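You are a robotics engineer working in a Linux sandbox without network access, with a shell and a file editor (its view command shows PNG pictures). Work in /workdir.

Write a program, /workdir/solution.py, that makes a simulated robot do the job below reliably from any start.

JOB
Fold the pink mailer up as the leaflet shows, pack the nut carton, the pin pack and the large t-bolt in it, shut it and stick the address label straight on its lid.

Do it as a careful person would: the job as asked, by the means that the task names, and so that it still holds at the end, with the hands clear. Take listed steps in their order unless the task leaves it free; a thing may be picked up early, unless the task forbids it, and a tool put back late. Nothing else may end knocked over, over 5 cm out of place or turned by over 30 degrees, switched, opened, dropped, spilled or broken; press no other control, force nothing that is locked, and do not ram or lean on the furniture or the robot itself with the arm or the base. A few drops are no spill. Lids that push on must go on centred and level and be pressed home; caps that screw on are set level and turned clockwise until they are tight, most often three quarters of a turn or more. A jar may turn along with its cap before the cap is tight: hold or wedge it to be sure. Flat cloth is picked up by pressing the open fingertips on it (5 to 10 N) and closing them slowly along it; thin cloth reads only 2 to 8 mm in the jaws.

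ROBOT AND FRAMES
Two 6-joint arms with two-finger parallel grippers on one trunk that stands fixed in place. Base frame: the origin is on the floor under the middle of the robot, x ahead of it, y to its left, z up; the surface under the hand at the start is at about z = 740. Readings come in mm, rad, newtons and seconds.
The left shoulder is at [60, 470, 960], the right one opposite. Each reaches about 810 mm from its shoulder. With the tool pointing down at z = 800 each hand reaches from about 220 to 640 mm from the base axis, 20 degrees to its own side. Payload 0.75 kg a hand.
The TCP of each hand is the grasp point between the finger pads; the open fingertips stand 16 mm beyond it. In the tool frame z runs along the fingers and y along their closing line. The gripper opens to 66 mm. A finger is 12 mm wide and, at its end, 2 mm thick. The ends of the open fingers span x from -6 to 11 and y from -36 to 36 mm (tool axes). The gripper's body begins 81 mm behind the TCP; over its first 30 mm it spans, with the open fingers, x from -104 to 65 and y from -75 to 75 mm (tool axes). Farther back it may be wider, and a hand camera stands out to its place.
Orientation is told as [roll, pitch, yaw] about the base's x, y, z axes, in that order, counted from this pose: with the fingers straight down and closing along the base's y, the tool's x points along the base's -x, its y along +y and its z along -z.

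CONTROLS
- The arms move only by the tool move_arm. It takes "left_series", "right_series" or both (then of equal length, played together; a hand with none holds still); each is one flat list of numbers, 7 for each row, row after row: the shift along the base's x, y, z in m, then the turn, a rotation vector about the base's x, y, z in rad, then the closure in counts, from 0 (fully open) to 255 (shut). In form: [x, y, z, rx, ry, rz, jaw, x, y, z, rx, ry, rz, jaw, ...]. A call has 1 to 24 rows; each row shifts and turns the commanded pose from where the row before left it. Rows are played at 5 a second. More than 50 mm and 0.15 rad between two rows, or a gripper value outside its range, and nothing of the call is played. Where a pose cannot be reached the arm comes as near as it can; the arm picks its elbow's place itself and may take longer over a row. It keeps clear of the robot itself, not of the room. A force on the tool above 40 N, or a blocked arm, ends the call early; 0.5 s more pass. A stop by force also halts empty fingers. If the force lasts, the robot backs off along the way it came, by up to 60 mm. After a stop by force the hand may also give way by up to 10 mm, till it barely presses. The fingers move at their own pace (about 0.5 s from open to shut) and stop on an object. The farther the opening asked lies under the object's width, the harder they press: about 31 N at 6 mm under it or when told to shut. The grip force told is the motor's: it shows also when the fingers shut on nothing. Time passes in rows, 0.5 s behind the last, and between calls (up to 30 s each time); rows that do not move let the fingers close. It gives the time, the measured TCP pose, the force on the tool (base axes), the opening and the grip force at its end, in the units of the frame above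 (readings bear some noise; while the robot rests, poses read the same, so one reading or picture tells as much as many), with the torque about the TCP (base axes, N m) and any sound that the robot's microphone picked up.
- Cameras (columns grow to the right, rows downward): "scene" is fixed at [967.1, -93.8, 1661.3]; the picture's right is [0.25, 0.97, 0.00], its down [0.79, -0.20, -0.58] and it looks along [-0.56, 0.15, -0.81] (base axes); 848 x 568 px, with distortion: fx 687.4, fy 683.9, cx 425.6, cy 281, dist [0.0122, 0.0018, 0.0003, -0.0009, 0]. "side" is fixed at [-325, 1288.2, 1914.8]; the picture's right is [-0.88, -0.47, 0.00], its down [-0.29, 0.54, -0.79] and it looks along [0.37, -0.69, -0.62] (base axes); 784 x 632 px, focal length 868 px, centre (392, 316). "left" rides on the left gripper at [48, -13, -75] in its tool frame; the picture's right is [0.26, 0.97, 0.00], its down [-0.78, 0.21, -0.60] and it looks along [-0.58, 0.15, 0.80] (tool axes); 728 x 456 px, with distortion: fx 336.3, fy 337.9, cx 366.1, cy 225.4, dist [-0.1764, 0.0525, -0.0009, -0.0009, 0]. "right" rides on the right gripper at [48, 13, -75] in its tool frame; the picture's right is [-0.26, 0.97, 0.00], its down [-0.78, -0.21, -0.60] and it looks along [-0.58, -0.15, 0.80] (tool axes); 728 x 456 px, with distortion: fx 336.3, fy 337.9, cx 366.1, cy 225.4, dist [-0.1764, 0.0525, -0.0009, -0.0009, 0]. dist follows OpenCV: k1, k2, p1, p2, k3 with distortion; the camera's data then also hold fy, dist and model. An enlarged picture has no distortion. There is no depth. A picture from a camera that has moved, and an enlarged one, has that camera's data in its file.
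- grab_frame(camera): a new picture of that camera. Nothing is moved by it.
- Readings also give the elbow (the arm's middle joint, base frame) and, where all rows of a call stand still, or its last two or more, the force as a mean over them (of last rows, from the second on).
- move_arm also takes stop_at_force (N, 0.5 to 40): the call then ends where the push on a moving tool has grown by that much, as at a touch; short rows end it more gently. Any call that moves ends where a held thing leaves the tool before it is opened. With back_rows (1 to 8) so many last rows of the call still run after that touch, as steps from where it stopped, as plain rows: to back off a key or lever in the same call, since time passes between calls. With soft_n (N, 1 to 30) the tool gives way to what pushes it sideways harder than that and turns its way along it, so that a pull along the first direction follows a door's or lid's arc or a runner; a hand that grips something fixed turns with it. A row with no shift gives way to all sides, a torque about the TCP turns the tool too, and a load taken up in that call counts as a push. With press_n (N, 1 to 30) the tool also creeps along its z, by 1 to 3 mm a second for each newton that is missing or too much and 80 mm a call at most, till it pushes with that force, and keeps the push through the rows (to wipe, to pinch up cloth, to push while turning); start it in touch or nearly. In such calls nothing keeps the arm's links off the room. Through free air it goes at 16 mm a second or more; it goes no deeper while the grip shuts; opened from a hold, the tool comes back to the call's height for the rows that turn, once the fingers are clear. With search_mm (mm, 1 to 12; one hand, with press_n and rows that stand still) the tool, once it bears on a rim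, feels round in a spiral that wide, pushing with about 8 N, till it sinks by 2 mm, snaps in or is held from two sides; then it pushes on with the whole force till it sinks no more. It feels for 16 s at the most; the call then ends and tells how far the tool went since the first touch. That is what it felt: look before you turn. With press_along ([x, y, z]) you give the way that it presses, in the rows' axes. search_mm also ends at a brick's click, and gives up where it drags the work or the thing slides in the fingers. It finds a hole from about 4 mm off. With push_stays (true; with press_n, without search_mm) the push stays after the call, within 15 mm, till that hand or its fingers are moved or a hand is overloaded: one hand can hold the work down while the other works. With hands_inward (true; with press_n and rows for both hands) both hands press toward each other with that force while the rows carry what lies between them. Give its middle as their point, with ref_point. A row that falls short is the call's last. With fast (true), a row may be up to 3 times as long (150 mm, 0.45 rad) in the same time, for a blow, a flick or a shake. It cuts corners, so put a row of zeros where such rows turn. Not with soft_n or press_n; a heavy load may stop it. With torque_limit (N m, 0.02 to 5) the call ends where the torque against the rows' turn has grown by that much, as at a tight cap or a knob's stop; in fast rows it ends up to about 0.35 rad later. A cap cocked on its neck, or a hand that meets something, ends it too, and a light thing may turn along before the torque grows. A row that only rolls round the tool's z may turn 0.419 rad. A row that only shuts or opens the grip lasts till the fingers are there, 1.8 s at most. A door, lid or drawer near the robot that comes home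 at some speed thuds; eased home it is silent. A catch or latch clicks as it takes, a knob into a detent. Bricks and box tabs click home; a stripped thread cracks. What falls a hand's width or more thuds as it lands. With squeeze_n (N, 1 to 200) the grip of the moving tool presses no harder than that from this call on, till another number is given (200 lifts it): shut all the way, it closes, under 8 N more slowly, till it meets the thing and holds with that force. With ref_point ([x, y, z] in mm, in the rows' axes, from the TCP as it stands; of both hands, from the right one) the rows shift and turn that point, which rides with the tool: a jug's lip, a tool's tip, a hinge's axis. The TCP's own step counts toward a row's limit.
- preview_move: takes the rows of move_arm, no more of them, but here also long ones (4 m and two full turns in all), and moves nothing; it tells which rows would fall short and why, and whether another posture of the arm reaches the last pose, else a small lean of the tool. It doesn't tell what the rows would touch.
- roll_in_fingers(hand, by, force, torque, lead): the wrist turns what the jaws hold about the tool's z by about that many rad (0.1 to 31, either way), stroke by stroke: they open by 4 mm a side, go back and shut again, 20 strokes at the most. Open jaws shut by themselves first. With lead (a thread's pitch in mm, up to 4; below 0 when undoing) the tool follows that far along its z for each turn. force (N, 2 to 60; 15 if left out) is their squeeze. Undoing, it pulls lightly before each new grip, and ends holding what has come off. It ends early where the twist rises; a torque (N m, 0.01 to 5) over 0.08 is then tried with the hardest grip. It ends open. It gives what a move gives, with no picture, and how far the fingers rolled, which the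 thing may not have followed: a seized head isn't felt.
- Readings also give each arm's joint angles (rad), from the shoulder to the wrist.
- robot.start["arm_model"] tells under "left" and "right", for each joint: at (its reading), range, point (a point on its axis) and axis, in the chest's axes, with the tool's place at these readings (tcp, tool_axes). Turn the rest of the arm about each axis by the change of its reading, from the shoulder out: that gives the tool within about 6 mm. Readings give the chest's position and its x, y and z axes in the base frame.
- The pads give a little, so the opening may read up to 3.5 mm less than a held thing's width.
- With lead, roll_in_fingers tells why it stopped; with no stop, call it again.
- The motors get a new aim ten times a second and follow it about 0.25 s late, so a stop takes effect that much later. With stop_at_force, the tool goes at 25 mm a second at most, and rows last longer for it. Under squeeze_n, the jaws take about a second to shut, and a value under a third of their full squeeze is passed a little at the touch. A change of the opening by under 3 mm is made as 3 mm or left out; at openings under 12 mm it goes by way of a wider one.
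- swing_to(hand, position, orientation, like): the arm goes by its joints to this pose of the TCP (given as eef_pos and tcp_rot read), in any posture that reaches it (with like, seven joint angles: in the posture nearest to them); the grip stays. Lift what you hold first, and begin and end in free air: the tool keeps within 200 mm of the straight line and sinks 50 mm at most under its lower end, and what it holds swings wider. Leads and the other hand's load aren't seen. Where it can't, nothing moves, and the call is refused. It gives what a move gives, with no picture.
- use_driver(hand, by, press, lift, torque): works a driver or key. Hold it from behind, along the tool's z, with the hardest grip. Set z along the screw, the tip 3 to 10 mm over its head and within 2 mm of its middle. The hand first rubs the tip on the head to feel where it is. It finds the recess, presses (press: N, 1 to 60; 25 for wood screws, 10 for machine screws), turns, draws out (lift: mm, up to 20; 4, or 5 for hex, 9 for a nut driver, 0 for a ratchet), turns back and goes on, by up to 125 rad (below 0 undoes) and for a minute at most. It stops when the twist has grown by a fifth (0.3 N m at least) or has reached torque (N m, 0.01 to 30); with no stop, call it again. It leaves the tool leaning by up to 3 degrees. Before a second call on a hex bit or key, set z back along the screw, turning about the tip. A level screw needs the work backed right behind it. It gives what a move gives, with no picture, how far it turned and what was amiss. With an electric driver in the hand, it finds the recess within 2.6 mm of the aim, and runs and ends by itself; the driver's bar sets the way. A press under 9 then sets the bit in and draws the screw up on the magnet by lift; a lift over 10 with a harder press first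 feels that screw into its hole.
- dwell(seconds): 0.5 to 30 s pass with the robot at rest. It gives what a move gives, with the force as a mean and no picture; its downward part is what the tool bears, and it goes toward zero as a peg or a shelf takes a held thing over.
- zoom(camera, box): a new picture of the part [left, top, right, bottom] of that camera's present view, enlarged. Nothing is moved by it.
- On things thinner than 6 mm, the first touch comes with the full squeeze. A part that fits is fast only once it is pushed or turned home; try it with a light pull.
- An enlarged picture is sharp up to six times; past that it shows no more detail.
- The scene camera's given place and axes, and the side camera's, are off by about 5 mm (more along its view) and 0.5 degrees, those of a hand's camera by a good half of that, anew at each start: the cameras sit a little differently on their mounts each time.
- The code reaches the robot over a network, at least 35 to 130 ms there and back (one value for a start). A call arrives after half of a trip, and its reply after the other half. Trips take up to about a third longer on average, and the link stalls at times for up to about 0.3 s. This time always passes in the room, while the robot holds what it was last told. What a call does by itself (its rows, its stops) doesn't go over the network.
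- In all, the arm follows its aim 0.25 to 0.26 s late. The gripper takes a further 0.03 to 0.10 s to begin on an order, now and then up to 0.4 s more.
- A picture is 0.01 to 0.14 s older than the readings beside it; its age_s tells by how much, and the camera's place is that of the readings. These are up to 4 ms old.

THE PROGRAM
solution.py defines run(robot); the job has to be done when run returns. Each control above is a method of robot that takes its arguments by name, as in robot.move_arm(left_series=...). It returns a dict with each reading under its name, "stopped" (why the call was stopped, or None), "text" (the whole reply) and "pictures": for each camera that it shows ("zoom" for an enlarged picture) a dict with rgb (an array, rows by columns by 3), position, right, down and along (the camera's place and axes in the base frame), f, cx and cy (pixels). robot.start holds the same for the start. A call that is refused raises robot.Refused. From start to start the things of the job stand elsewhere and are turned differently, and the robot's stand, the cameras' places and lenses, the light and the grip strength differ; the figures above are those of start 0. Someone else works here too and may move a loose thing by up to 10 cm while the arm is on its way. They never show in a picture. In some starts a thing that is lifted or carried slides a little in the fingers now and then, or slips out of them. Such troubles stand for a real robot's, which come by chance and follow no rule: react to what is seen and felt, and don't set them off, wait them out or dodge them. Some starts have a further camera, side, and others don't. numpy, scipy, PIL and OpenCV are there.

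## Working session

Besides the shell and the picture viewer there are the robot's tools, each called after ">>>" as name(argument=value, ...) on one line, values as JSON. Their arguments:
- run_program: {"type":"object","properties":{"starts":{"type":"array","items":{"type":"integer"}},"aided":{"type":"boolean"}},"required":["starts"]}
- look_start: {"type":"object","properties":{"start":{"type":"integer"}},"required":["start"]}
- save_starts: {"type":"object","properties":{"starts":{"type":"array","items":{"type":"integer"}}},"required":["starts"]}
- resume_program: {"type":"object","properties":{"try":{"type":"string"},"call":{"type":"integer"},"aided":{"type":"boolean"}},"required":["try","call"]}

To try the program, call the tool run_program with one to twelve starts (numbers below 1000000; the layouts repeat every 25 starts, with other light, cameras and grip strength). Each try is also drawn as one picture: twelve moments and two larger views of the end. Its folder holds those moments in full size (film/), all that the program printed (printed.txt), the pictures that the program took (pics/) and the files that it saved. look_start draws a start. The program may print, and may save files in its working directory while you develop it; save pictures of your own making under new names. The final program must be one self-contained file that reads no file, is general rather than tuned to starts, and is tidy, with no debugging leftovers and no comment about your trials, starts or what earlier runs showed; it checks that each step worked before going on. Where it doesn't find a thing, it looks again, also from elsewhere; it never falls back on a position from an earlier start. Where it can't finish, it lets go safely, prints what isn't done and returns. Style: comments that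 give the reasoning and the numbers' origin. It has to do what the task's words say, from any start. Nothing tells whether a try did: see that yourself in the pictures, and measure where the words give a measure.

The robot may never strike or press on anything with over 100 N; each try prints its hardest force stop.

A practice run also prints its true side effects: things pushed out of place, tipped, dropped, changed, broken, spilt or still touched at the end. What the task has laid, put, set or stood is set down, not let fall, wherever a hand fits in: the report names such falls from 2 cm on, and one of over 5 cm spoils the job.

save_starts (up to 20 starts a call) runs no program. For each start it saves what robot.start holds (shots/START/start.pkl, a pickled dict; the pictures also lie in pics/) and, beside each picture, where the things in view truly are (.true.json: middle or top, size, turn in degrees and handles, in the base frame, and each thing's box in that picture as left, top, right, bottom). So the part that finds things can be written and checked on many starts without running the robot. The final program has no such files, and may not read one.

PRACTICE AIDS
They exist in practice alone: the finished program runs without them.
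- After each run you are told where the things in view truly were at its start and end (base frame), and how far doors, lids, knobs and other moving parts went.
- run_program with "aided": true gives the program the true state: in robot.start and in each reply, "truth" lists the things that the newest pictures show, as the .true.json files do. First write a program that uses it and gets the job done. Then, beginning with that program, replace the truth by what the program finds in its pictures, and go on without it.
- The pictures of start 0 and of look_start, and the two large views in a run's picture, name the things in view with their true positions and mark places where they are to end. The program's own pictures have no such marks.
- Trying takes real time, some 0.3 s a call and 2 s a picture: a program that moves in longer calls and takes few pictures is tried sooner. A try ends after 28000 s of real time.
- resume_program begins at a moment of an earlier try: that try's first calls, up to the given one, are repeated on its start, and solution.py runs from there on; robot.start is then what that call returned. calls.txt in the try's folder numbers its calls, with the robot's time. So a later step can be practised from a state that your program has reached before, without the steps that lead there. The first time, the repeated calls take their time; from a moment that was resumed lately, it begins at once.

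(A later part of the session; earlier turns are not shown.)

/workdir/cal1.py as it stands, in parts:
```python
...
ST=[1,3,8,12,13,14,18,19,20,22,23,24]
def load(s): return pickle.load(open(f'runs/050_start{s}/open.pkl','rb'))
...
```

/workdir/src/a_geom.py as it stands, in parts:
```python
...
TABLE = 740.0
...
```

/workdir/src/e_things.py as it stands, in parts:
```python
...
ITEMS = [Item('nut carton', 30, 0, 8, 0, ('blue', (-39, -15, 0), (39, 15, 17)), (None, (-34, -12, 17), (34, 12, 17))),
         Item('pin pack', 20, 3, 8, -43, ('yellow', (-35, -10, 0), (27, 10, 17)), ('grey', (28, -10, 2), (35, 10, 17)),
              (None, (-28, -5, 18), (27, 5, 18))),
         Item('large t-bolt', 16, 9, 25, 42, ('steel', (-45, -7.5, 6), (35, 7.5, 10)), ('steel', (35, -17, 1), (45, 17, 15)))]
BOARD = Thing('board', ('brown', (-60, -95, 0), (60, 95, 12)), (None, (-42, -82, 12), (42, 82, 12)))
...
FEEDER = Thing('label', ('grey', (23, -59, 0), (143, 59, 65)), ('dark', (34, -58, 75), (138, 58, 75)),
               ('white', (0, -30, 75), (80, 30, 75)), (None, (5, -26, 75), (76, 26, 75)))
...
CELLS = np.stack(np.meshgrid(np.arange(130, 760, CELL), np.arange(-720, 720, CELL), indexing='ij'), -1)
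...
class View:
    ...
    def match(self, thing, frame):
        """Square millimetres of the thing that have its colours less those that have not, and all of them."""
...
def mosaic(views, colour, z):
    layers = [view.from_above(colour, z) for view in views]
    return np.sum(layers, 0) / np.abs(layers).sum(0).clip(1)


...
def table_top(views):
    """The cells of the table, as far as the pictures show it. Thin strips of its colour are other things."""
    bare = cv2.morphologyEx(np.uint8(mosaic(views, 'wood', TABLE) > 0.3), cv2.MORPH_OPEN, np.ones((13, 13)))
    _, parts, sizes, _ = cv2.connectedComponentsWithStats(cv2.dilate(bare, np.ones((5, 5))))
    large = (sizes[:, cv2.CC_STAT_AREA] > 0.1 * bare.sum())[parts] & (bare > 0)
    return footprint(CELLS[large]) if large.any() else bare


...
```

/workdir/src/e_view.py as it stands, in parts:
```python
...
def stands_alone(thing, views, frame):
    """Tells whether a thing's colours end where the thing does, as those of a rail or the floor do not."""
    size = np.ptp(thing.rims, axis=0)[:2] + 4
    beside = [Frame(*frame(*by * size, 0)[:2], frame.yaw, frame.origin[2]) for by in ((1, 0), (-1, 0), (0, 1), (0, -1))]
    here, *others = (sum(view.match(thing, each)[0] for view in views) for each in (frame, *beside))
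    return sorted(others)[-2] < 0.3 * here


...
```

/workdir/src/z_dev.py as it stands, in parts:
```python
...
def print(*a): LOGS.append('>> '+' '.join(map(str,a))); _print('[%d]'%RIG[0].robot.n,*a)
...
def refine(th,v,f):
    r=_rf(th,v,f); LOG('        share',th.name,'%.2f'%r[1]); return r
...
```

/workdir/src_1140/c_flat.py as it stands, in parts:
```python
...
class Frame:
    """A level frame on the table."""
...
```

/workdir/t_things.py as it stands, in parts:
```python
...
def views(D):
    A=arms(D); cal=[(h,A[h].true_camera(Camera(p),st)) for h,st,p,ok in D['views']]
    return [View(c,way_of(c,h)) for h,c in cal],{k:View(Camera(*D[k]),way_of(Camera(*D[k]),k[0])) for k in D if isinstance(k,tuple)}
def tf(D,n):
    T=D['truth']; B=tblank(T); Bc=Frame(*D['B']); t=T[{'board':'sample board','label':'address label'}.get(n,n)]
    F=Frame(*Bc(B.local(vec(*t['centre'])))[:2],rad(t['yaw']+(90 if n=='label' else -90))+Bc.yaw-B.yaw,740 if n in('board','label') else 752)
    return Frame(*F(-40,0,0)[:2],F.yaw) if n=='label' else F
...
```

```bash
cd /workdir && cat src/z_dev.py build.sh t_things.py st.py feas.py seq.py
```

```text
# ------------------------------------------------------------------ DEV ONLY
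import pickle, time, sys
np.set_printoptions(precision=1, suppress=True, linewidth=200)
class Spy:
    def __init__(s, robot):
        s._r=robot; s.start=robot.start; s.Refused=robot.Refused; s.n=0; s.truth={}; s.t=0; s._truth(robot.start)
    def _truth(s,r):
        for t in r.get('truth') or []: s.truth[t['name'].replace('pink mailer ','')]=dict(t,call=s.n)
    def __getattr__(s,name):
        f=getattr(s._r,name)
        def g(**k):
            r=f(**k); s.n+=1; s._truth(r); s.t=r.get('time_s',s.t); s.last=r
            for l in r['text'].split('\n'):
                if any(x in l for x in('short','stopped','sound','hear','click','thud','slip','left the')): LOG('   ! call',s.n,l[:130])
            return r
        return g
LOGS=[]; STEPS=[]; STATES={}; DEV=dict(snap=(),stop=None,echo=False,mm=150,cams=('scene',),keep=False); CAMS={}; RIG=[]
def LOG(*a):
    LOGS.append(' '.join(map(str,a)))
    if DEV['echo']: _print(*a)
_print=print
def print(*a): LOGS.append('>> '+' '.join(map(str,a))); _print('[%d]'%RIG[0].robot.n,*a)
TN={'front':'front wall','back':'back wall','lid':'lid','flap':'tuck flap'}
for _s in SIDE: TN.update({_s+' front ear':_s+' front ear',_s+' back ear':_s+' back ear',_s+' outer':_s+' outer wall',_s+' top':_s+' wall top',_s+' inner':_s+' inner wall',_s+' wing':_s+' lid wing'})
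def AB(n): return ''.join(w[0] for w in n.split()) if ' ' in n else n
def true_frame(spy): m=spy.truth['pink mailer']; return Frame(*m['centre'][:2],rad(m['yaw']+90))
def angles(spy,fresh=3,M=None,loose=()):
    if 'pink mailer' not in spy.truth: return ' '.join('%s=%d'%(AB(k),M.angles[k]) for k in loose)
    m=spy.truth['pink mailer']; out='true (%d %d %d) t%s'%(*m['centre'][:2],m['yaw']+90,m['tilt'])
    for k,n in TN.items():
        t=spy.truth.get(n); t=t['now'] if t and t['call']>spy.n-fresh else None
        if M is None:
            if t is not None and abs(t)>1.5 and (abs(t-90)>2.6 or k in('lid','flap','front','back')): out+=' %s=%d'%(AB(k),t)
        elif k in loose or (t is not None and abs(t-M.angles[k])>3.5): out+=' %s=%d/%s'%(AB(k),M.angles[k],'?' if t is None else int(t))
    return out
def err(rig,h):
    a=rig[h]; p,R=a.pose(); return '%s dP %s F %s op %.1f'%(h[0],p-a.goal.tip,a.force.round(),a.opening)
def snap(rig,name,point,mm,cams):
    spy=rig.robot
    for cam in cams:
        if cam in SIDE: rgb=spy.grab_frame(camera=cam)['pictures'][cam]['rgb']
        elif cam in CAMS:
            c=Camera(CAMS[cam]); u=c.project(point); h=mm*c.focal[0]/((point-c.place)@c.axes[:,2]); H,W=c.rgb.shape[:2]; w=h*W/H
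            l=np.clip(u[0]-w,0,W-2*w);t=np.clip(u[1]-h,0,H-2*h)
            rgb=spy.zoom(camera=cam,box=[int(x) for x in(l,t,l+2*w,t+2*h)])['pictures']['zoom']['rgb']
        else: continue
        cv2.imwrite('s_%04d_%s_%s.jpg'%(spy.n,name,cam),rgb[...,::-1])
THINGS={t.name:t for t in(BOARD,FEEDER,*ITEMS)}
def fr(f): return (*f.origin[:2],f.yaw,f.origin[2])
def save(rig,M):
    STATES[rig.robot.n]=pickle.dumps(dict(n=rig.robot.n,arms={h:{k:(dict(v.__dict__) if isinstance(v,Way) else v) for k,v in a.__dict__.items() if k!='eye'} for h,a in rig.arms.items()},
        M=(fr(M.frame),M.angles),frames={t.name:fr(f) for t,f in rig.room.frames.items()},clutter=np.packbits(rig.room.clutter),table=np.packbits(rig.room.table),done=[s.what for s in STEPS if s.finished],cams={k:dict(v,rgb=np.zeros(v['rgb'].shape[:2]+(0,),'u1')) for k,v in CAMS.items()}))
class Stop(Exception): pass
def wrap_(name,after):
    f=globals()[name]
    def g(rig,*a,**k):
        r=f(rig,*a,**k)
        if rig.real: after(rig,r,sys._getframe(1).f_code.co_name,*a,**k)
        return r
    globals()[name]=g
def _survey(rig,M,caller,old,loose,*a,**k):
    LOG('%4d %4.0fs seen (%.1f %.1f %.1f)'%(rig.robot.n,rig.robot.t,*M.frame.origin[:2],np.degrees(M.frame.yaw)),angles(rig.robot,3,M,loose),'sh',SH[-1])
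    DEV['M']=M
    if caller in('work_through','run','slide_to'): save(rig,M)
wrap_('survey',_survey)
SH=[0]; _fit=fit_mailer
def fit_mailer(cams,M,loose):
    r=_fit(cams,M,loose); SH.append([round(float(s.share(r[0])),2) for s in r[1]]); spy=RIG[0].robot
    if DEV['keep'] or min(SH[-1])<.8: pickle.dump(dict(cams=[(c.picture,c.place,c.axes) for c in cams],M=(fr(M.frame),M.angles),loose=loose,truth=spy.truth),open('view_%04d.pkl'%spy.n,'wb'))
    return r
_o=lambda c:(np.round(np.hstack(c.option),2).tolist(),round(float(c.cost),1))
wrap_('best_hand',lambda rig,r,c,hands,o,s,card,what,*a,**k:LOG('     plan',what,r[0][0],_o(r[1])))
wrap_('best_pair',lambda rig,r,c,f,s,what,*a:LOG('     plan',what,r[0][0],_o(r[1]),_o(r[2])))
wrap_('best_place',lambda rig,r,c,M,steps:LOG('  PLACE',r.origin[:2].round(),round(np.degrees(r.yaw)),'edge',rig.room.edge,'cpu %.0f'%time.process_time()))
def _loc(rig,F,c,M,th,*a,**k):
    t=rig.robot.truth.get({'board':'sample board','label':'address label'}.get(th.name,th.name)); P=F(40,0,0) if th is FEEDER else F.origin
    LOG('%4d located'%rig.robot.n,th.name,P,round(np.degrees(F.yaw)),t and (t['centre'],t['yaw']+(90 if th is FEEDER else -90),t['tilt']))
wrap_('locate',_loc)
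wrap_('seen_again',lambda rig,F,c,h,th,old:_loc(rig,F,c,None,th) or LOG('      shift',old.local(F.origin)))
_rf=refine
def refine(th,v,f):
    r=_rf(th,v,f); LOG('        share',th.name,'%.2f'%r[1]); return r
wrap_('spot_in_box',lambda rig,F,c,M,th:_loc(rig,F,c,M,th) if F else LOG('      NOT in box',th.name))
wrap_('look_round',lambda rig,r,c,M,views:LOG('   table',CELLS[rig.room.table>0].min(0),CELLS[rig.room.table>0].max(0)) or cv2.imwrite('table.png',np.dstack([np.uint8(127+127*mosaic(views,'wood',TABLE)),rig.room.table*255,rig.room.clutter*255])[::-1,::-1]))
wrap_('felt_height',lambda rig,r,*a:LOG('       felt %.1f'%r))
_fa=fit_arms
def fit_arms(*a):
    r=_fa(*a); LOG('calibrated',r[1].round(),r[0].origin,'%.1f'%np.degrees(r[0].yaw)); return r
_si=Step.__init__
def _init(s,what,acts,*a,**k):
    def w(act):
        def g(rig,M):
            if rig.real:
                if DEV['stop'] and DEV['stop'] in what: raise Stop
                LOG('%4d =='%rig.robot.n,what,s.attempts); DEV['now']=what
            return act(rig,M)
        return g
    _si(s,what,[w(x) for x in acts],*a,**k); STEPS.append(s)
Step.__init__=_init
_mv=Rig.move
def _move(rig,paths,*a,**k):
    try: _mv(rig,paths,*a,**k)
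    except Trouble:
        if rig.real:
            f=sys._getframe(1); LOG('   trouble in',f.f_code.co_name,f.f_lineno,*[(err(rig,h),rig[h].pose()[0]) for h in SIDE]); snap(rig,'trouble',rig[list(paths)[0]].pose()[0],150,('scene','side'))
        raise
    f=sys._getframe(1)
    if rig.real and any(x==f.f_code.co_name or x=='%s:%d'%(f.f_code.co_name,f.f_lineno) for x in DEV['snap']) and DEV.get('in','') in DEV.get('now',''):
        h=list(paths)[0]; snap(rig,f.f_code.co_name,rig[h].pose()[0],DEV['mm'],[h if c=='hand' else c for c in DEV['cams']]); LOG('%4d    '%rig.robot.n,f.f_code.co_name,f.f_lineno,angles(rig.robot,len(DEV['cams'])),err(rig,h))
Rig.move=_move
_ri=Rig.__init__
def _rinit(rig,robot): _ri(rig,robot); RIG.append(rig)
Rig.__init__=_rinit
def restore(robot,st):
    rig=Rig(robot); robot.n=st['n']; CAMS.update(st['cams'])
    for h,d in st['arms'].items():
        for k,v in d.items():
            if k=='goal': w=Way(); w.__dict__.update(v); v=w
            setattr(rig[h],k,v)
    rig.room=Room({THINGS[n]:Frame(*f) for n,f in st['frames'].items()},np.unpackbits(st['clutter']).reshape(CELLS.shape[:2]),np.unpackbits(st['table']).reshape(CELLS.shape[:2]) if 'table' in st else np.uint8(CELLS[...,0]>st['edge']))
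    return rig,Mailer(Frame(*st['M'][0]),st['M'][1])
def resumed(robot):
    rig,M=restore(robot,STATE); stages=[creasing_steps(),forming_steps(),packing_steps(),shutting_steps()]
    for s in STEPS: s.finished=s.what in STATE['done']
    if DEV.get('stay',1):
        bp=best_place; n=[0]
        def first(rig,M,steps):
            n[0]+=1; return M.frame if n[0]==1 and rehearse(rig,M,steps[0])[1] else bp(rig,M,steps)
        globals()['best_place']=first
    try:
        for steps in stages: M=work_through(rig,M,steps)
    except Trouble as t: print('giving up',t); withdraw(rig)
_run=run
def run(robot):
    robot=Spy(robot); CAMS.update({k:v for k,v in robot.start['pictures'].items() if k not in SIDE}); t=time.process_time()
    try: (DEV.get('run') or (resumed if STATE else _run))(robot)
    except Stop: pass
    finally:
        pickle.dump(STATES,open('states.pkl','wb')); pickle.dump(robot.truth,open('truth.pkl','wb')); open('log.txt','w').write('\n'.join(LOGS)+'\n')
        _print('end: call',robot.n,'t %.0f cpu %.0f'%(robot.t,time.process_time()-t),'retries',[(s.what,s.attempts) for s in STEPS if s.attempts>1],'last',DEV.get('now'))
#!/bin/bash
# build.sh 'python code setting DEV' [TRY CALL]
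cd /workdir; cat src/[a-y]_*.py src/z_dev.py > solution.py
if [ -n "$3" ]; then python3 -c "
import base64,sys,pickle,glob,zlib
S=pickle.load(open(glob.glob('runs/$2*/states.pkl')[0],'rb'))
if $3 not in S: print('have',sorted(S),file=sys.stderr)
print('import base64,zlib\nSTATE=pickle.loads(zlib.decompress(base64.b64decode(%r)))'%base64.b64encode(zlib.compress(S[$3])))" >> solution.py
else echo "STATE=None" >> solution.py; fi
echo "$1" >> solution.py; python3 -m py_compile solution.py; python3 -m pyflakes solution.py 2>/dev/null | grep -i "undefined"
from mos import *
import time,sys
def way_of(c,h):
    g=SIDE[h]; m=np.column_stack([unit((.26*g,.97,0)),unit((-.78,.21*g,-.6)),unit((-.58,.15*g,.8))]); R=c.axes@np.linalg.inv(m)
    return Way(c.place+R@(TIP-vec(48,-13*g,-75)),R,OPEN)
def views(D):
    A=arms(D); cal=[(h,A[h].true_camera(Camera(p),st)) for h,st,p,ok in D['views']]
    return [View(c,way_of(c,h)) for h,c in cal],{k:View(Camera(*D[k]),way_of(Camera(*D[k]),k[0])) for k in D if isinstance(k,tuple)}
def tf(D,n):
    T=D['truth']; B=tblank(T); Bc=Frame(*D['B']); t=T[{'board':'sample board','label':'address label'}.get(n,n)]
    F=Frame(*Bc(B.local(vec(*t['centre'])))[:2],rad(t['yaw']+(90 if n=='label' else -90))+Bc.yaw-B.yaw,740 if n in('board','label') else 752)
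    return Frame(*F(-40,0,0)[:2],F.yaw) if n=='label' else F
def d(F,T,sym): return '%4.1f %4.1f %4.1f'%(*T.local(F.origin)[:2],(np.degrees(F.yaw-T.yaw)+sym/2)%sym-sym/2)
if __name__=='__main__':
  for s in ST:
    D=load(s); cal,V=views(D); out='%2d'%s; t0=time.time()
    for th,h in[(BOARD,'left'),(FEEDER,'right')]+[(i,'left') for i in ITEMS]:
        T=tf(D,th.name); sym=180 if th.name in('board','nut carton') else 360; ok=(CELLS[...,0]>190)&(CELLS[...,0]<620)
        if th in(BOARD,FEEDER):
            vs=[V[h,0],V[h,1],cal[6],cal[13]]; F,sh=refine(th,vs,search(th,vs,T.origin[2],ok&(CELLS[...,1]*SIDE[h]>0))); out+=' | rough '+d(F,T,sym)+' %.2f'%sh
        vs=[V[h,'z']]; F,sh=refine(th,vs,search(th,vs,T.origin[2],ok)); out+=' | '+th.name[:3]+' '+d(F,T,sym)+' %.2f'%sh
    print(out,'%.0fs'%(time.time()-t0),flush=True)
"""load a saved state offline: rig,M=load('052_start1',164)"""
from feas import *
def load(tr,call):
    st=pickle.loads(pickle.load(open(glob.glob(f'/workdir/runs/{tr}*/states.pkl')[0],'rb'))[call]); rig=Rig(Robot())
    for h,d in st['arms'].items():
        for k,v in d.items():
            if k=='goal': w=Way(); w.__dict__.update(v); v=w
            setattr(rig[h],k,v)
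    T={t.name:t for t in(BOARD,FEEDER,*ITEMS)}
    rig.room=Room({T[n]:Frame(*f) for n,f in st['frames'].items()},np.unpackbits(st['clutter']).reshape(CELLS.shape[:2]),np.unpackbits(st['table']).reshape(CELLS.shape[:2]) if 'table' in st else np.uint8(CELLS[...,0]>st['edge']))
    return rig,Mailer(Frame(*st['M'][0]),st['M'][1])
ALL=lambda:creasing_steps()+forming_steps()+packing_steps()+shutting_steps()
def why(rig,M,what,act=0,n=6,limit=60):
    _b=Stroke.best; N=[0]
    def best(s,others=(),count=1,lim=HOPELESS,**k):
        r=_b(s,others,count,k.get('limit',lim))
        if N[0]<n:
            N[0]+=1; lib.HOPELESS=limit; s.known={}; b=_b(s,others,2,limit); lib.HOPELESS=HOPELESS
            if not b: print(s.hand,'no reach',len(s.options))
            for c in b:
                P=c.poses; I=lambda x:np.array(x).astype(int)
                print(s.hand,'pair' if others else 'solo',np.round(np.hstack(c.option),2).tolist(),'%.1f'%c.cost,'q4 %.2f q2 %.2f q3 %.1f q5 %.2f'%(min(p.q[4] for p in P),min(p.q[2] for p in P),max(abs(p.q[3]) for p in P),max(abs(p.q[5]) for p in P)),'tab',int(min(p.points[36:,2].min() for p in P)-TABLE),'room',I([p.gap_to(rig.room.points) for p in P]).min(),'card',I([p.gap_to(s.card) for p in P]).min(),'arm',I([min([p.gap_to_arm(x) for x in others] or [50]) for p in P]).min(),'bel',int(min(believed_gap(s.hand,p.q) for p in P)))
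        return r
    Stroke.best=best; r=Rehearsal(rig,M.frame,HOPELESS)
    try: [s for s in ALL() if s.what==what][0].acts[act](r,M); print('cost',r.cost)
    except Trouble as e:
        import traceback; print(e,[f.name+':%d'%f.lineno for f in traceback.extract_tb(e.__traceback__)][1:])
    Stroke.best=_b
"""rehearse on stored rooms: feas.py stage layout[:x,y,yaw] ..."""
from lib import *
import sys,time
class Robot:
    def __init__(r):
        d=r.start={}
        for h in SIDE:
            q=vec(.7,0,1.5,0,1.6,.7);p,R=forward(h,q);d.update({h+'_eef_pos':p,h+'_tcp_rot':Rotation.from_matrix(R@DOWN_TOOL).as_euler('xyz'),h+'_joint angles':np.insert(q,2,0),h+'_opening':66,h+'_contact_force':np.zeros(3),h+'_torque':np.zeros(3)})
ROOMS=pickle.load(open('rooms.pkl','rb'))
def rig_for(s):
    rig=Rig(Robot()); R=ROOMS[s]
    rig.room=Room({th:Frame(*R[th.name],752 if th in ITEMS else 740) for th in(BOARD,FEEDER,*ITEMS)},R['taken']); return rig,Frame(*R['B'])
BOX={**finished_side('left'),**finished_side('right')}
def short(w): return ''.join(x[0] for x in w.split() if x!='the')
def line(rig,M,steps,why=False):
    out=[]
    for st in steps:
        res=[]
        for act in st.acts:
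            r=Rehearsal(rig,M.frame,HOPELESS)
            try: act(r,M); res.append('%.1f'%r.cost)
            except Trouble as e: res.append('X' if 'get at' in str(e) else 'X(%s)'%str(e)[4:44])
        out.append(short(st.what)+' '+'/'.join(res)); M=M.bent(st.usual)
    return ' | '.join(out)
import lib
if __name__=='__main__':
    stage=sys.argv[1]; steps={'flat':lambda:creasing_steps()+forming_steps(),'pack':packing_steps,'shut':shutting_steps}[stage]()
    for a in sys.argv[2:]:
        s,*p=a.split(':'); rig,B=rig_for(int(s)); M=Mailer(B).bent({} if stage=='flat' else BOX); t=time.time()
        if stage=='shut': rig.room=rig.room.without(*ITEMS)
        if p: x,y,w=eval(p[0]); F=Frame(x,y,rad(w))
        else:
            fr=[Frame(x,y,rad(w)) for x in range(300,421,10) for y in range(-200,101,10) for w in range(-36,37,4)]
            F=next((f for f in sorted(fr,key=lambda f:((f.origin[0]-380)/45)**2+(f.origin[1]/80)**2+(f.yaw/.3)**2) if route(rig,M,f)),B)
        print(s,'from',B.origin[:2].round(),round(np.degrees(B.yaw)),'at',F.origin[:2],round(np.degrees(F.yaw)),line(rig,Mailer(F,M.angles),steps),'%.0fs'%(time.time()-t),flush=True)
"""the sequence of poses that the program would choose"""
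from st import *
for s in sys.argv[1:]:
    if '_' in s: rig,M=load(s,min(pickle.load(open(glob.glob(f'runs/{s}*/states.pkl')[0],'rb')))); B=M.frame
    else: rig,B=rig_for(int(s)); M=Mailer(B); rig.room.edge={1:212,8:205,14:255}.get(int(s),160)
    t=time.process_time(); out='%s (%d %d %d)'%(s,*B.origin[:2].round(),round(np.degrees(B.yaw)))
    for steps in (creasing_steps(),forming_steps(),packing_steps(),shutting_steps()):
        for i,st in enumerate(steps):
            c=rehearse(rig,M,st)[0] if i else np.inf
            if c>FAIR:
                F=best_place(rig,M,steps[i:])
                if F is not M.frame:
                    r=Rehearsal(rig,M.frame,HOPELESS)
                    try: slide_to(r,M,F); e=' s%.1f'%r.cost if r.cost>4 else ''
                    except Trouble as x: e=' SLIDE '+str(x)
                    out+='\n    -> (%d,%d,%d)%s'%(*F.origin[:2],round(np.degrees(F.yaw)),e)
                M=Mailer(F,M.angles); c=rehearse(rig,M,st)[0]
            out+=' %s %.1f'%(short(st.what),c)+'!'*int(c>FAIR); M=M.bent(st.usual)
            if st.what.startswith('pack'): rig.room=rig.room.without(ITEMS[i])
    print(out,'%.0fs'%(time.process_time()-t),flush=True)
```

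```bash
cd /workdir && cat mos.py lib.py cal1.py | head -80; cat > t_tab.py <<'E'
from t_things import *
import sys
ims=[]
for s in ST:
    D=load(s); cal,V=views(D); out='%2d'%s; t0=time.time()
    allv=cal+[V[k] for k in V if k[1]!='z']
    tab=table_top(allv); out+=' table %s %s'%(CELLS[tab>0].min(0),CELLS[tab>0].max(0))
    for th,h in[(BOARD,'left'),(FEEDER,'right')]+[(i,'left') for i in ITEMS]:
        T=tf(D,th.name); vs=[V[h,'z']]; F,sh=refine(th,vs,T)
        size = np.ptp(th.rims, axis=0)[:2] + 4
        beside = [Frame(*F(*by * size, 0)[:2], F.yaw, F.origin[2]) for by in ((1, 0), (-1, 0), (0, 1), (0, -1))]
        here, *others = (sum(view.match(th, each)[0] for view in vs) for each in (F, *beside))
        out+=' | %s %.2f %s %.2f'%(th.name[:3],sh,stands_alone(th,vs,F),sorted(others)[-2]/here)
        if th in (BOARD,FEEDER):
            out+=' '+''.join('YN'[not stands_alone(th,[V[h,k]],refine(th,[V[h,k]],T)[0])] for k in (0,1))
    print(out,flush=True)
    ims.append(np.dstack([np.uint8(127+127*mosaic(allv,'wood',TABLE)),tab*255,0*tab])[::-1,::-1])
cv2.imwrite('v/a.png',np.vstack([np.hstack(ims[i:i+3]) for i in range(0,12,3)]))
E
rm -f v/a.png; python3 t_tab.py
```

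```text
from cal1 import *
def arms(D):
    out={}
    for h,d in D['arms'].items():
        a=Arm.__new__(Arm); a.__dict__.update(d); w=Way(); w.__dict__.update(d['goal']); a.goal=w; out[h]=a
    return out
def allcams(D):
    A=arms(D); return [A[h].true_camera(Camera(p),st) for h,st,p,ok in D['views']]+[Camera(*D[h,i]) for h in SIDE for i in(0,1)]
if __name__=='__main__':
  ims=[]
  for s in ST:
    D=load(s); X,Y=np.meshgrid(np.arange(900,100,-2.5),np.arange(640,-640,-2.5),indexing='ij'); P=np.stack([X,Y,0*X+740],-1); L=[]
    for c in allcams(D):
        v=sample(c.rgb.astype('f4'),c.project(P)); v[~c.shows(P)|(v.mean(2)<45)]=np.nan; L.append(v)
    import warnings; warnings.simplefilter('ignore')
    im=np.nan_to_num(np.nanmedian(L,0)).astype('u1')[...,::-1].copy()
    for x in range(200,900,100): cv2.line(im,(0,int((900-x)/2.5)),(512,int((900-x)/2.5)),(0,255,0) if x==600 else (90,160,90))
    cv2.line(im,(256,0),(256,320),(90,160,90));cv2.putText(im,str(s),(10,20),0,.7,(0,255,255),2);ims.append(im)
  cv2.imwrite('v/a.png',np.vstack([np.hstack(ims[i:i+3]) for i in range(0,len(ims),3)]))
"""exec the sources for offline use"""
import glob,os,pickle,json
import numpy as np
for f in sorted(glob.glob('/workdir/src/[a-y]_*.py')): exec(compile(open(f).read(),f,'exec'))
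np.set_printoptions(precision=1,suppress=True,linewidth=170)
def arms_of(tr,call):
    st=pickle.loads(pickle.load(open(glob.glob(f'/workdir/runs/{tr}*/states.pkl')[0],'rb'))[call]); out={}
    for h,d in st['arms'].items():
        a=Arm.__new__(Arm); a.__dict__.update(d); w=Way(); w.__dict__.update(d['goal']); a.goal=w; out[h]=a
    return out,st
from lib import *
ST=[1,3,8,12,13,14,18,19,20,22,23,24]
def load(s): return pickle.load(open(f'runs/050_start{s}/open.pkl','rb'))
def tblank(T):
    """precise true frame from the centres of the panels"""
    m=T['pink mailer']; x0=vec(*m['centre'][:2],rad(m['yaw']+90)); P=[((0,0),m['centre'][:2])]
    for n,t in T.items():
        for k,v in {'outer wall':(0,114.6),'wall top':(0,145.6),'inner wall':(0,177)}.items():
            if n.endswith(k): P.append(((0,v[1]*(1 if 'left' in n else -1)),t['centre'][:2]))
    a=np.array([(*p[0],0) for p in P]); b=np.array([p[1] for p in P])
    return Frame(*least_squares(lambda x:(Frame(*x)(a)[:,:2]-b).ravel(),x0).x)
if __name__=='__main__':
    out={}
    for s in ST:
        D=load(s); B=tblank(D['truth']); V=[]
        for h,st,pic,ok in D['views']:
            told=Camera(pic); f=camera_from_blank(told,B); c=f[0]
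            told=Camera(dict(pic,rgb=pic['rgb'][:,:,:0])); V.append((h,st,told.picture,c.place,c.axes,f[1]))
        out[s]=((*B.origin[:2],B.yaw),V)
    pickle.dump(out,open('cal1.pkl','wb'))
 1 table [ 212.5 -720. ] [757.5 455. ] | boa 0.92 True -0.27 YN | lab 0.81 True -0.34 YN | nut 0.80 True -1.20 | pin 0.89 True -1.15 | lar 0.72 True -1.22
 3 table [ 157.5 -720. ] [757.5 465. ] | boa 0.84 True -0.18 YN | lab 0.79 True -0.46 YN | nut 0.81 True -1.25 | pin 0.72 True -1.18 | lar 0.51 True -1.56
 8 table [ 205. -720.] [757.5 415. ] | boa 0.89 True -0.35 YN | lab 0.84 True -0.41 YN | nut 0.90 True -1.11 | pin 0.78 True -0.89 | lar 0.72 True -1.24
12 table [ 165.  -407.5] [757.5 570. ] | boa 0.85 True -0.45 YN | lab 0.83 True -0.47 YN | nut 0.89 True -0.91 | pin 0.83 True -1.13 | lar 0.79 True -1.12
13 table [ 162.5 -720. ] [757.5 430. ] | boa 0.83 True -0.35 YN | lab 0.83 True -0.31 YN | nut 0.72 True -1.35 | pin 0.68 True -1.25 | lar 0.66 True -1.38
14 table [ 255. -720.] [757.5 405. ] | boa 0.88 True -0.55 YN | lab 0.86 True -0.46 YY | nut 0.79 True -1.13 | pin 0.75 True -0.98 | lar 0.72 True -1.16
18 table [ 145. -720.] [757.5 402.5] | boa 0.87 True -0.44 YN | lab 0.82 True -0.53 YN | nut 0.87 True -1.08 | pin 0.77 True -1.12 | lar 0.69 True -0.64
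19 table [ 130. -720.] [757.5 447.5] | boa 0.83 True -0.31 YN | lab 0.86 True -0.34 YN | nut 0.79 True -1.21 | pin 0.70 True -1.04 | lar 0.77 True -1.12
20 table [ 170.  -677.5] [757.5 550. ] | boa 0.74 True -0.72 YN | lab 0.90 True -0.28 YN | nut 0.89 True -0.95 | pin 0.77 True -1.25 | lar 0.87 True -0.81
22 table [ 157.5 -720. ] [757.5 447.5] | boa 0.83 True -0.35 YN | lab 0.87 True -0.29 YN | nut 0.80 True -1.22 | pin 0.79 True -1.08 | lar 0.71 True -1.22
23 table [ 130. -720.] [757.5 597.5] | boa 0.83 True -0.46 YN | lab 0.88 True -0.38 YN | nut 0.92 True -1.00 | pin 0.72 True -1.35 | lar 0.80 True -0.91
24 table [ 162.5 -720. ] [757.5 425. ] | boa 0.85 True -0.34 YN | lab 0.82 True -0.39 YN | nut 0.80 True -1.23 | pin 0.71 True -1.32 | lar 0.66 True -0.97
```

```bash
cd /workdir && timeout 550 python3 seq.py 057_start6 18
```

```text
Traceback (most recent call last):
  File "/workdir/seq.py", line 4, in <module>
    if '_' in s: rig,M=load(s,min(pickle.load(open(glob.glob(f'runs/{s}*/states.pkl')[0],'rb')))); B=M.frame
                       ~~~~^^^^^^^^^^^^^^^^^^^^^^^^^^^^^^^^^^^^^^^^^^^^^^^^^^^^^^^^^^^^^^^^^^^^^^
  File "/workdir/st.py", line 10, in load
    rig.room=Room({T[n]:Frame(*f) for n,f in st['frames'].items()},np.unpackbits(st['clutter']).reshape(CELLS.shape[:2]),np.unpackbits(st['table']).reshape(CELLS.shape[:2]) if 'table' in st else np.uint8(CELLS[...,0]>st['edge']))
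                                                                                                                                                                                                                         ~~^^^^^^^^
KeyError: 'edge'
```

View /workdir/v/a.png

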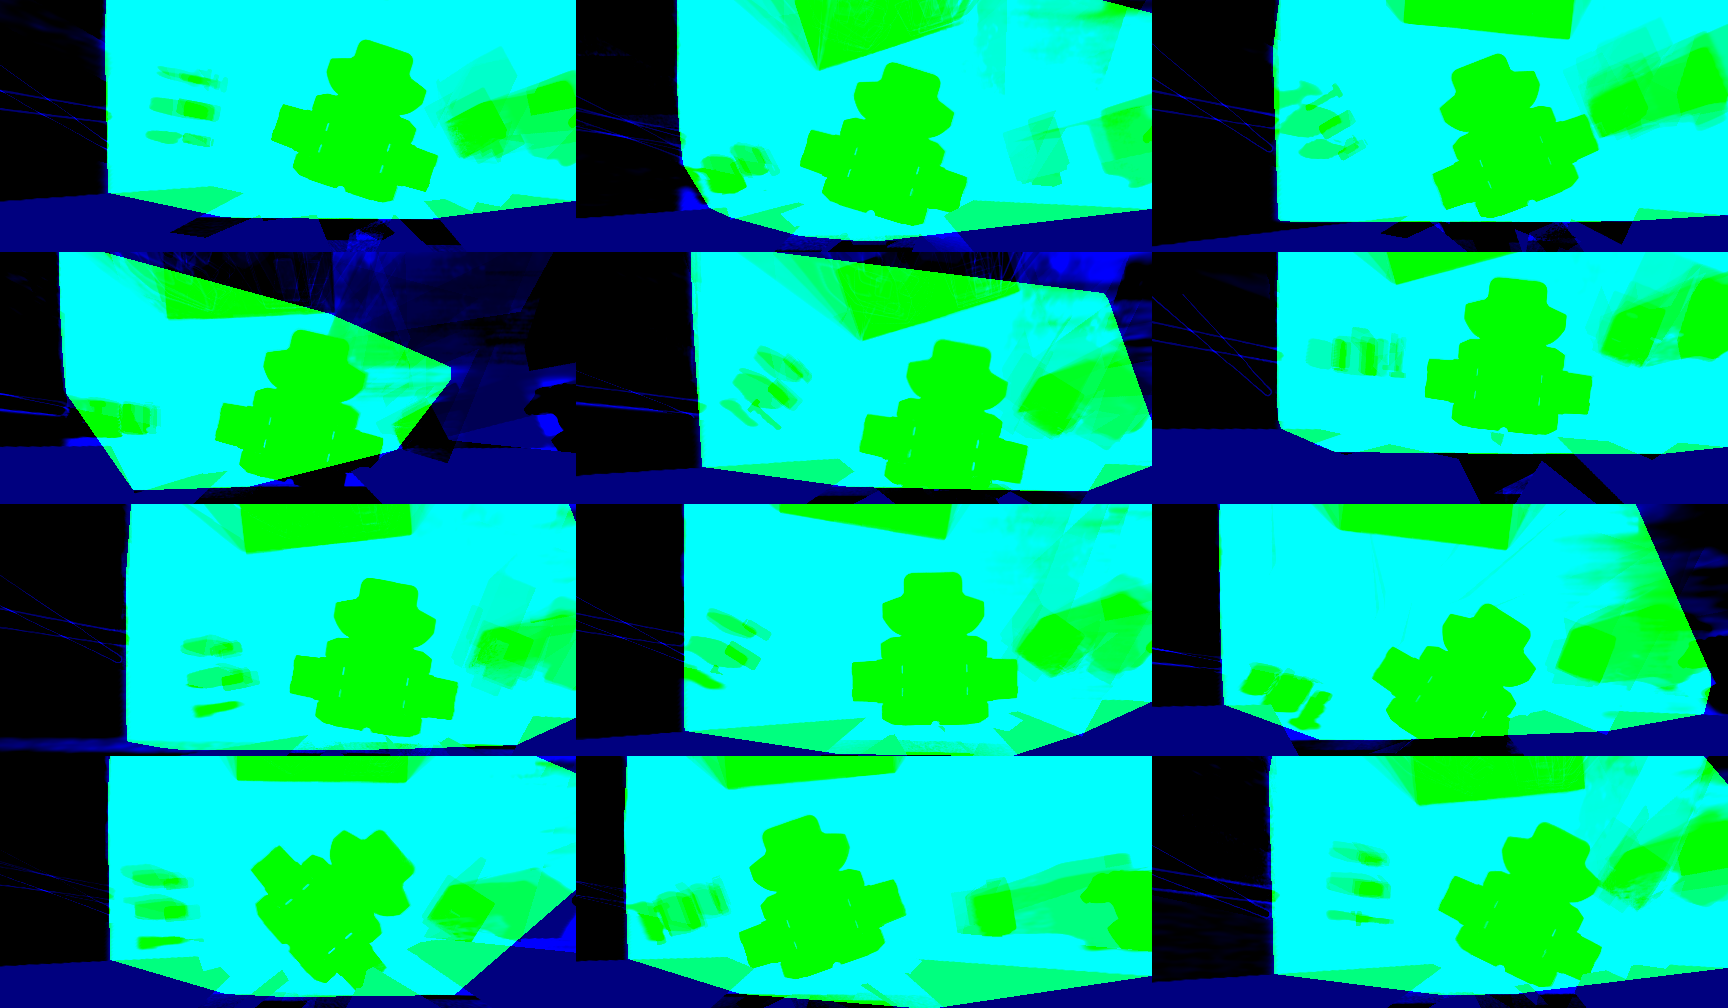

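```bash
cd /workdir && timeout 550 python3 seq.py 058_start6 18
```

```text
058_start6 (302 -114 -4)
    -> (320,-20,-20) lli 0.2 lri 0.0 lf 0.4 ff 1.5 llbe 1.7 flbe 3.4 lrbe 0.2 frbe 1.2 rb 1.9
    -> (380,-10,-4) s8.8 flfe 2.6 frfe 1.8 fb 1.9 pnc 0.6 ppp 2.8 plt 0.2 ff 0.3 flw 1.5 frw 2.7 ll 0.3 sl 1.0 slo 0.2 pld 0.0 16s
18 (300 -216 -9)
    -> (330,-140,-28) lli 4.0 lri 0.2 lf 0.0 ff 3.0 llbe 0.9
    -> (310,-200,-8) s7.0 flbe 3.7 lrbe 0.0
    -> (380,-80,-36) s5.6 frbe 2.4 rb 1.9 flfe 2.5 frfe 1.6 fb 2.4
    -> (400,-30,-8) pnc 1.2 ppp 2.6 plt 2.0 ff 0.3 flw 1.2 frw 2.7 ll 0.3 sl 0.9 slo 0.1 pld 0.0 47s
```

```bash
cd /workdir && for d in runs/058_start* runs/057_start*; do echo $d $(ls -l --time-style=full-iso $d | awk '{print $7}' | cut -c1-8 | grep : | sort | sed -n '1p;$p') $(tail -2 $d/printed.txt | head -1| cut -c1-80) $(ls $d/pics | wc -l); done; ls runs/058_start0 | head -30; ls -l --time-style=full-iso runs/058_start0/pics | awk '{print $7,$9}' | sed -n '2p;50p;100p;$p'; ls -l --time-style=full-iso runs/058_start7/pics | awk '{print $7,$9}' | sed -n '2p;50p;100p;$p'; du -sh runs; df -h /workdir | tail -1
```

```text
runs/058_start0 00:00:00 12:58:17 [550] Giving up: a move was stopped: stopped in row 4 (left hand): the arm was b 224
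runs/058_start1 00:00:00 13:15:42 [833] Giving up: the mailer does not look as it should. Not done: lift the front 456
runs/058_start2 00:00:00 12:58:59 [548] Giving up: could not pack the pin pack. Not done: pack the pin pack, pack 246
runs/058_start3 00:00:00 12:59:31 [566] Giving up: a move was stopped: stopped in row 6 (left hand): the force on 236
runs/058_start4 00:00:00 13:02:33 [601] Giving up: could not pack the pin pack. Not done: pack the pin pack, pack 258
runs/058_start5 00:00:00 13:09:53 [758] Giving up: could not pack the pin pack. Not done: pack the pin pack, pack 338
runs/058_start6 00:00:00 13:07:00 [677] Giving up: could not pack the pin pack. Not done: pack the pin pack, pack 320
runs/058_start7 00:00:00 13:11:20 [789] Giving up: the mailer does not look as it should. Not done: form the box, 426
runs/057_start0 00:00:00 10:17:39 [393] Giving up: could not lift the left back ear. Not done: fold the left back 122
runs/057_start1 00:00:00 10:15:56 [359] Giving up: could not lift the left back ear. Not done: lift the left back 110
runs/057_start2 00:00:00 10:14:19 [321] Giving up: could not lift the left back ear. Not done: fold the left back 102
runs/057_start4 00:00:00 10:23:34 [422] Giving up: the mailer does not look as it should. Not done: form the box, 160
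runs/057_start5 00:00:00 10:44:17 [821] Giving up: the mailer does not look as it should. Not done: fold the flap, 362
runs/057_start6 00:00:00 10:06:54 [99] Giving up: could not lift the front. Not done: lift the front, fold the fro 90
calls.txt
film
film.png
log.txt
pics
printed.txt
s_0125_trouble_scene.jpg
s_0126_trouble_side.jpg
s_0391_roll_side_scene.jpg
s_0396_roll_side_scene.jpg
s_0398_roll_side_scene.jpg
s_0400_snap_tabs_scene.jpg
s_0402_snap_tabs_scene.jpg
s_0404_snap_tabs_scene.jpg
s_0406_snap_tabs_scene.jpg
s_0408_snap_tabs_scene.jpg
s_0410_snap_tabs_scene.jpg
s_0436_roll_side_scene.jpg
s_0440_roll_side_scene.jpg
s_0442_roll_side_scene.jpg
s_0444_snap_tabs_scene.jpg
s_0446_snap_tabs_scene.jpg
s_0448_snap_tabs_scene.jpg
s_0450_snap_tabs_scene.jpg
s_0549_trouble_scene.jpg
s_0550_trouble_side.jpg
solution.py
states.pkl
truth.pkl
view_0051.pkl
00:00:00.000000000 000_left.json
00:00:00.000000000 049_left.json
00:00:00.000000000 266_zoom.json
00:00:00.000000000 605_zoom.png
00:00:00.000000000 000_left.json
00:00:00.000000000 051_left.json
00:00:00.000000000 207_zoom.json
00:00:00.000000000 850_scene.png
3.4G	runs
/dev/vda        252G  5.0G   77G   7% /
```

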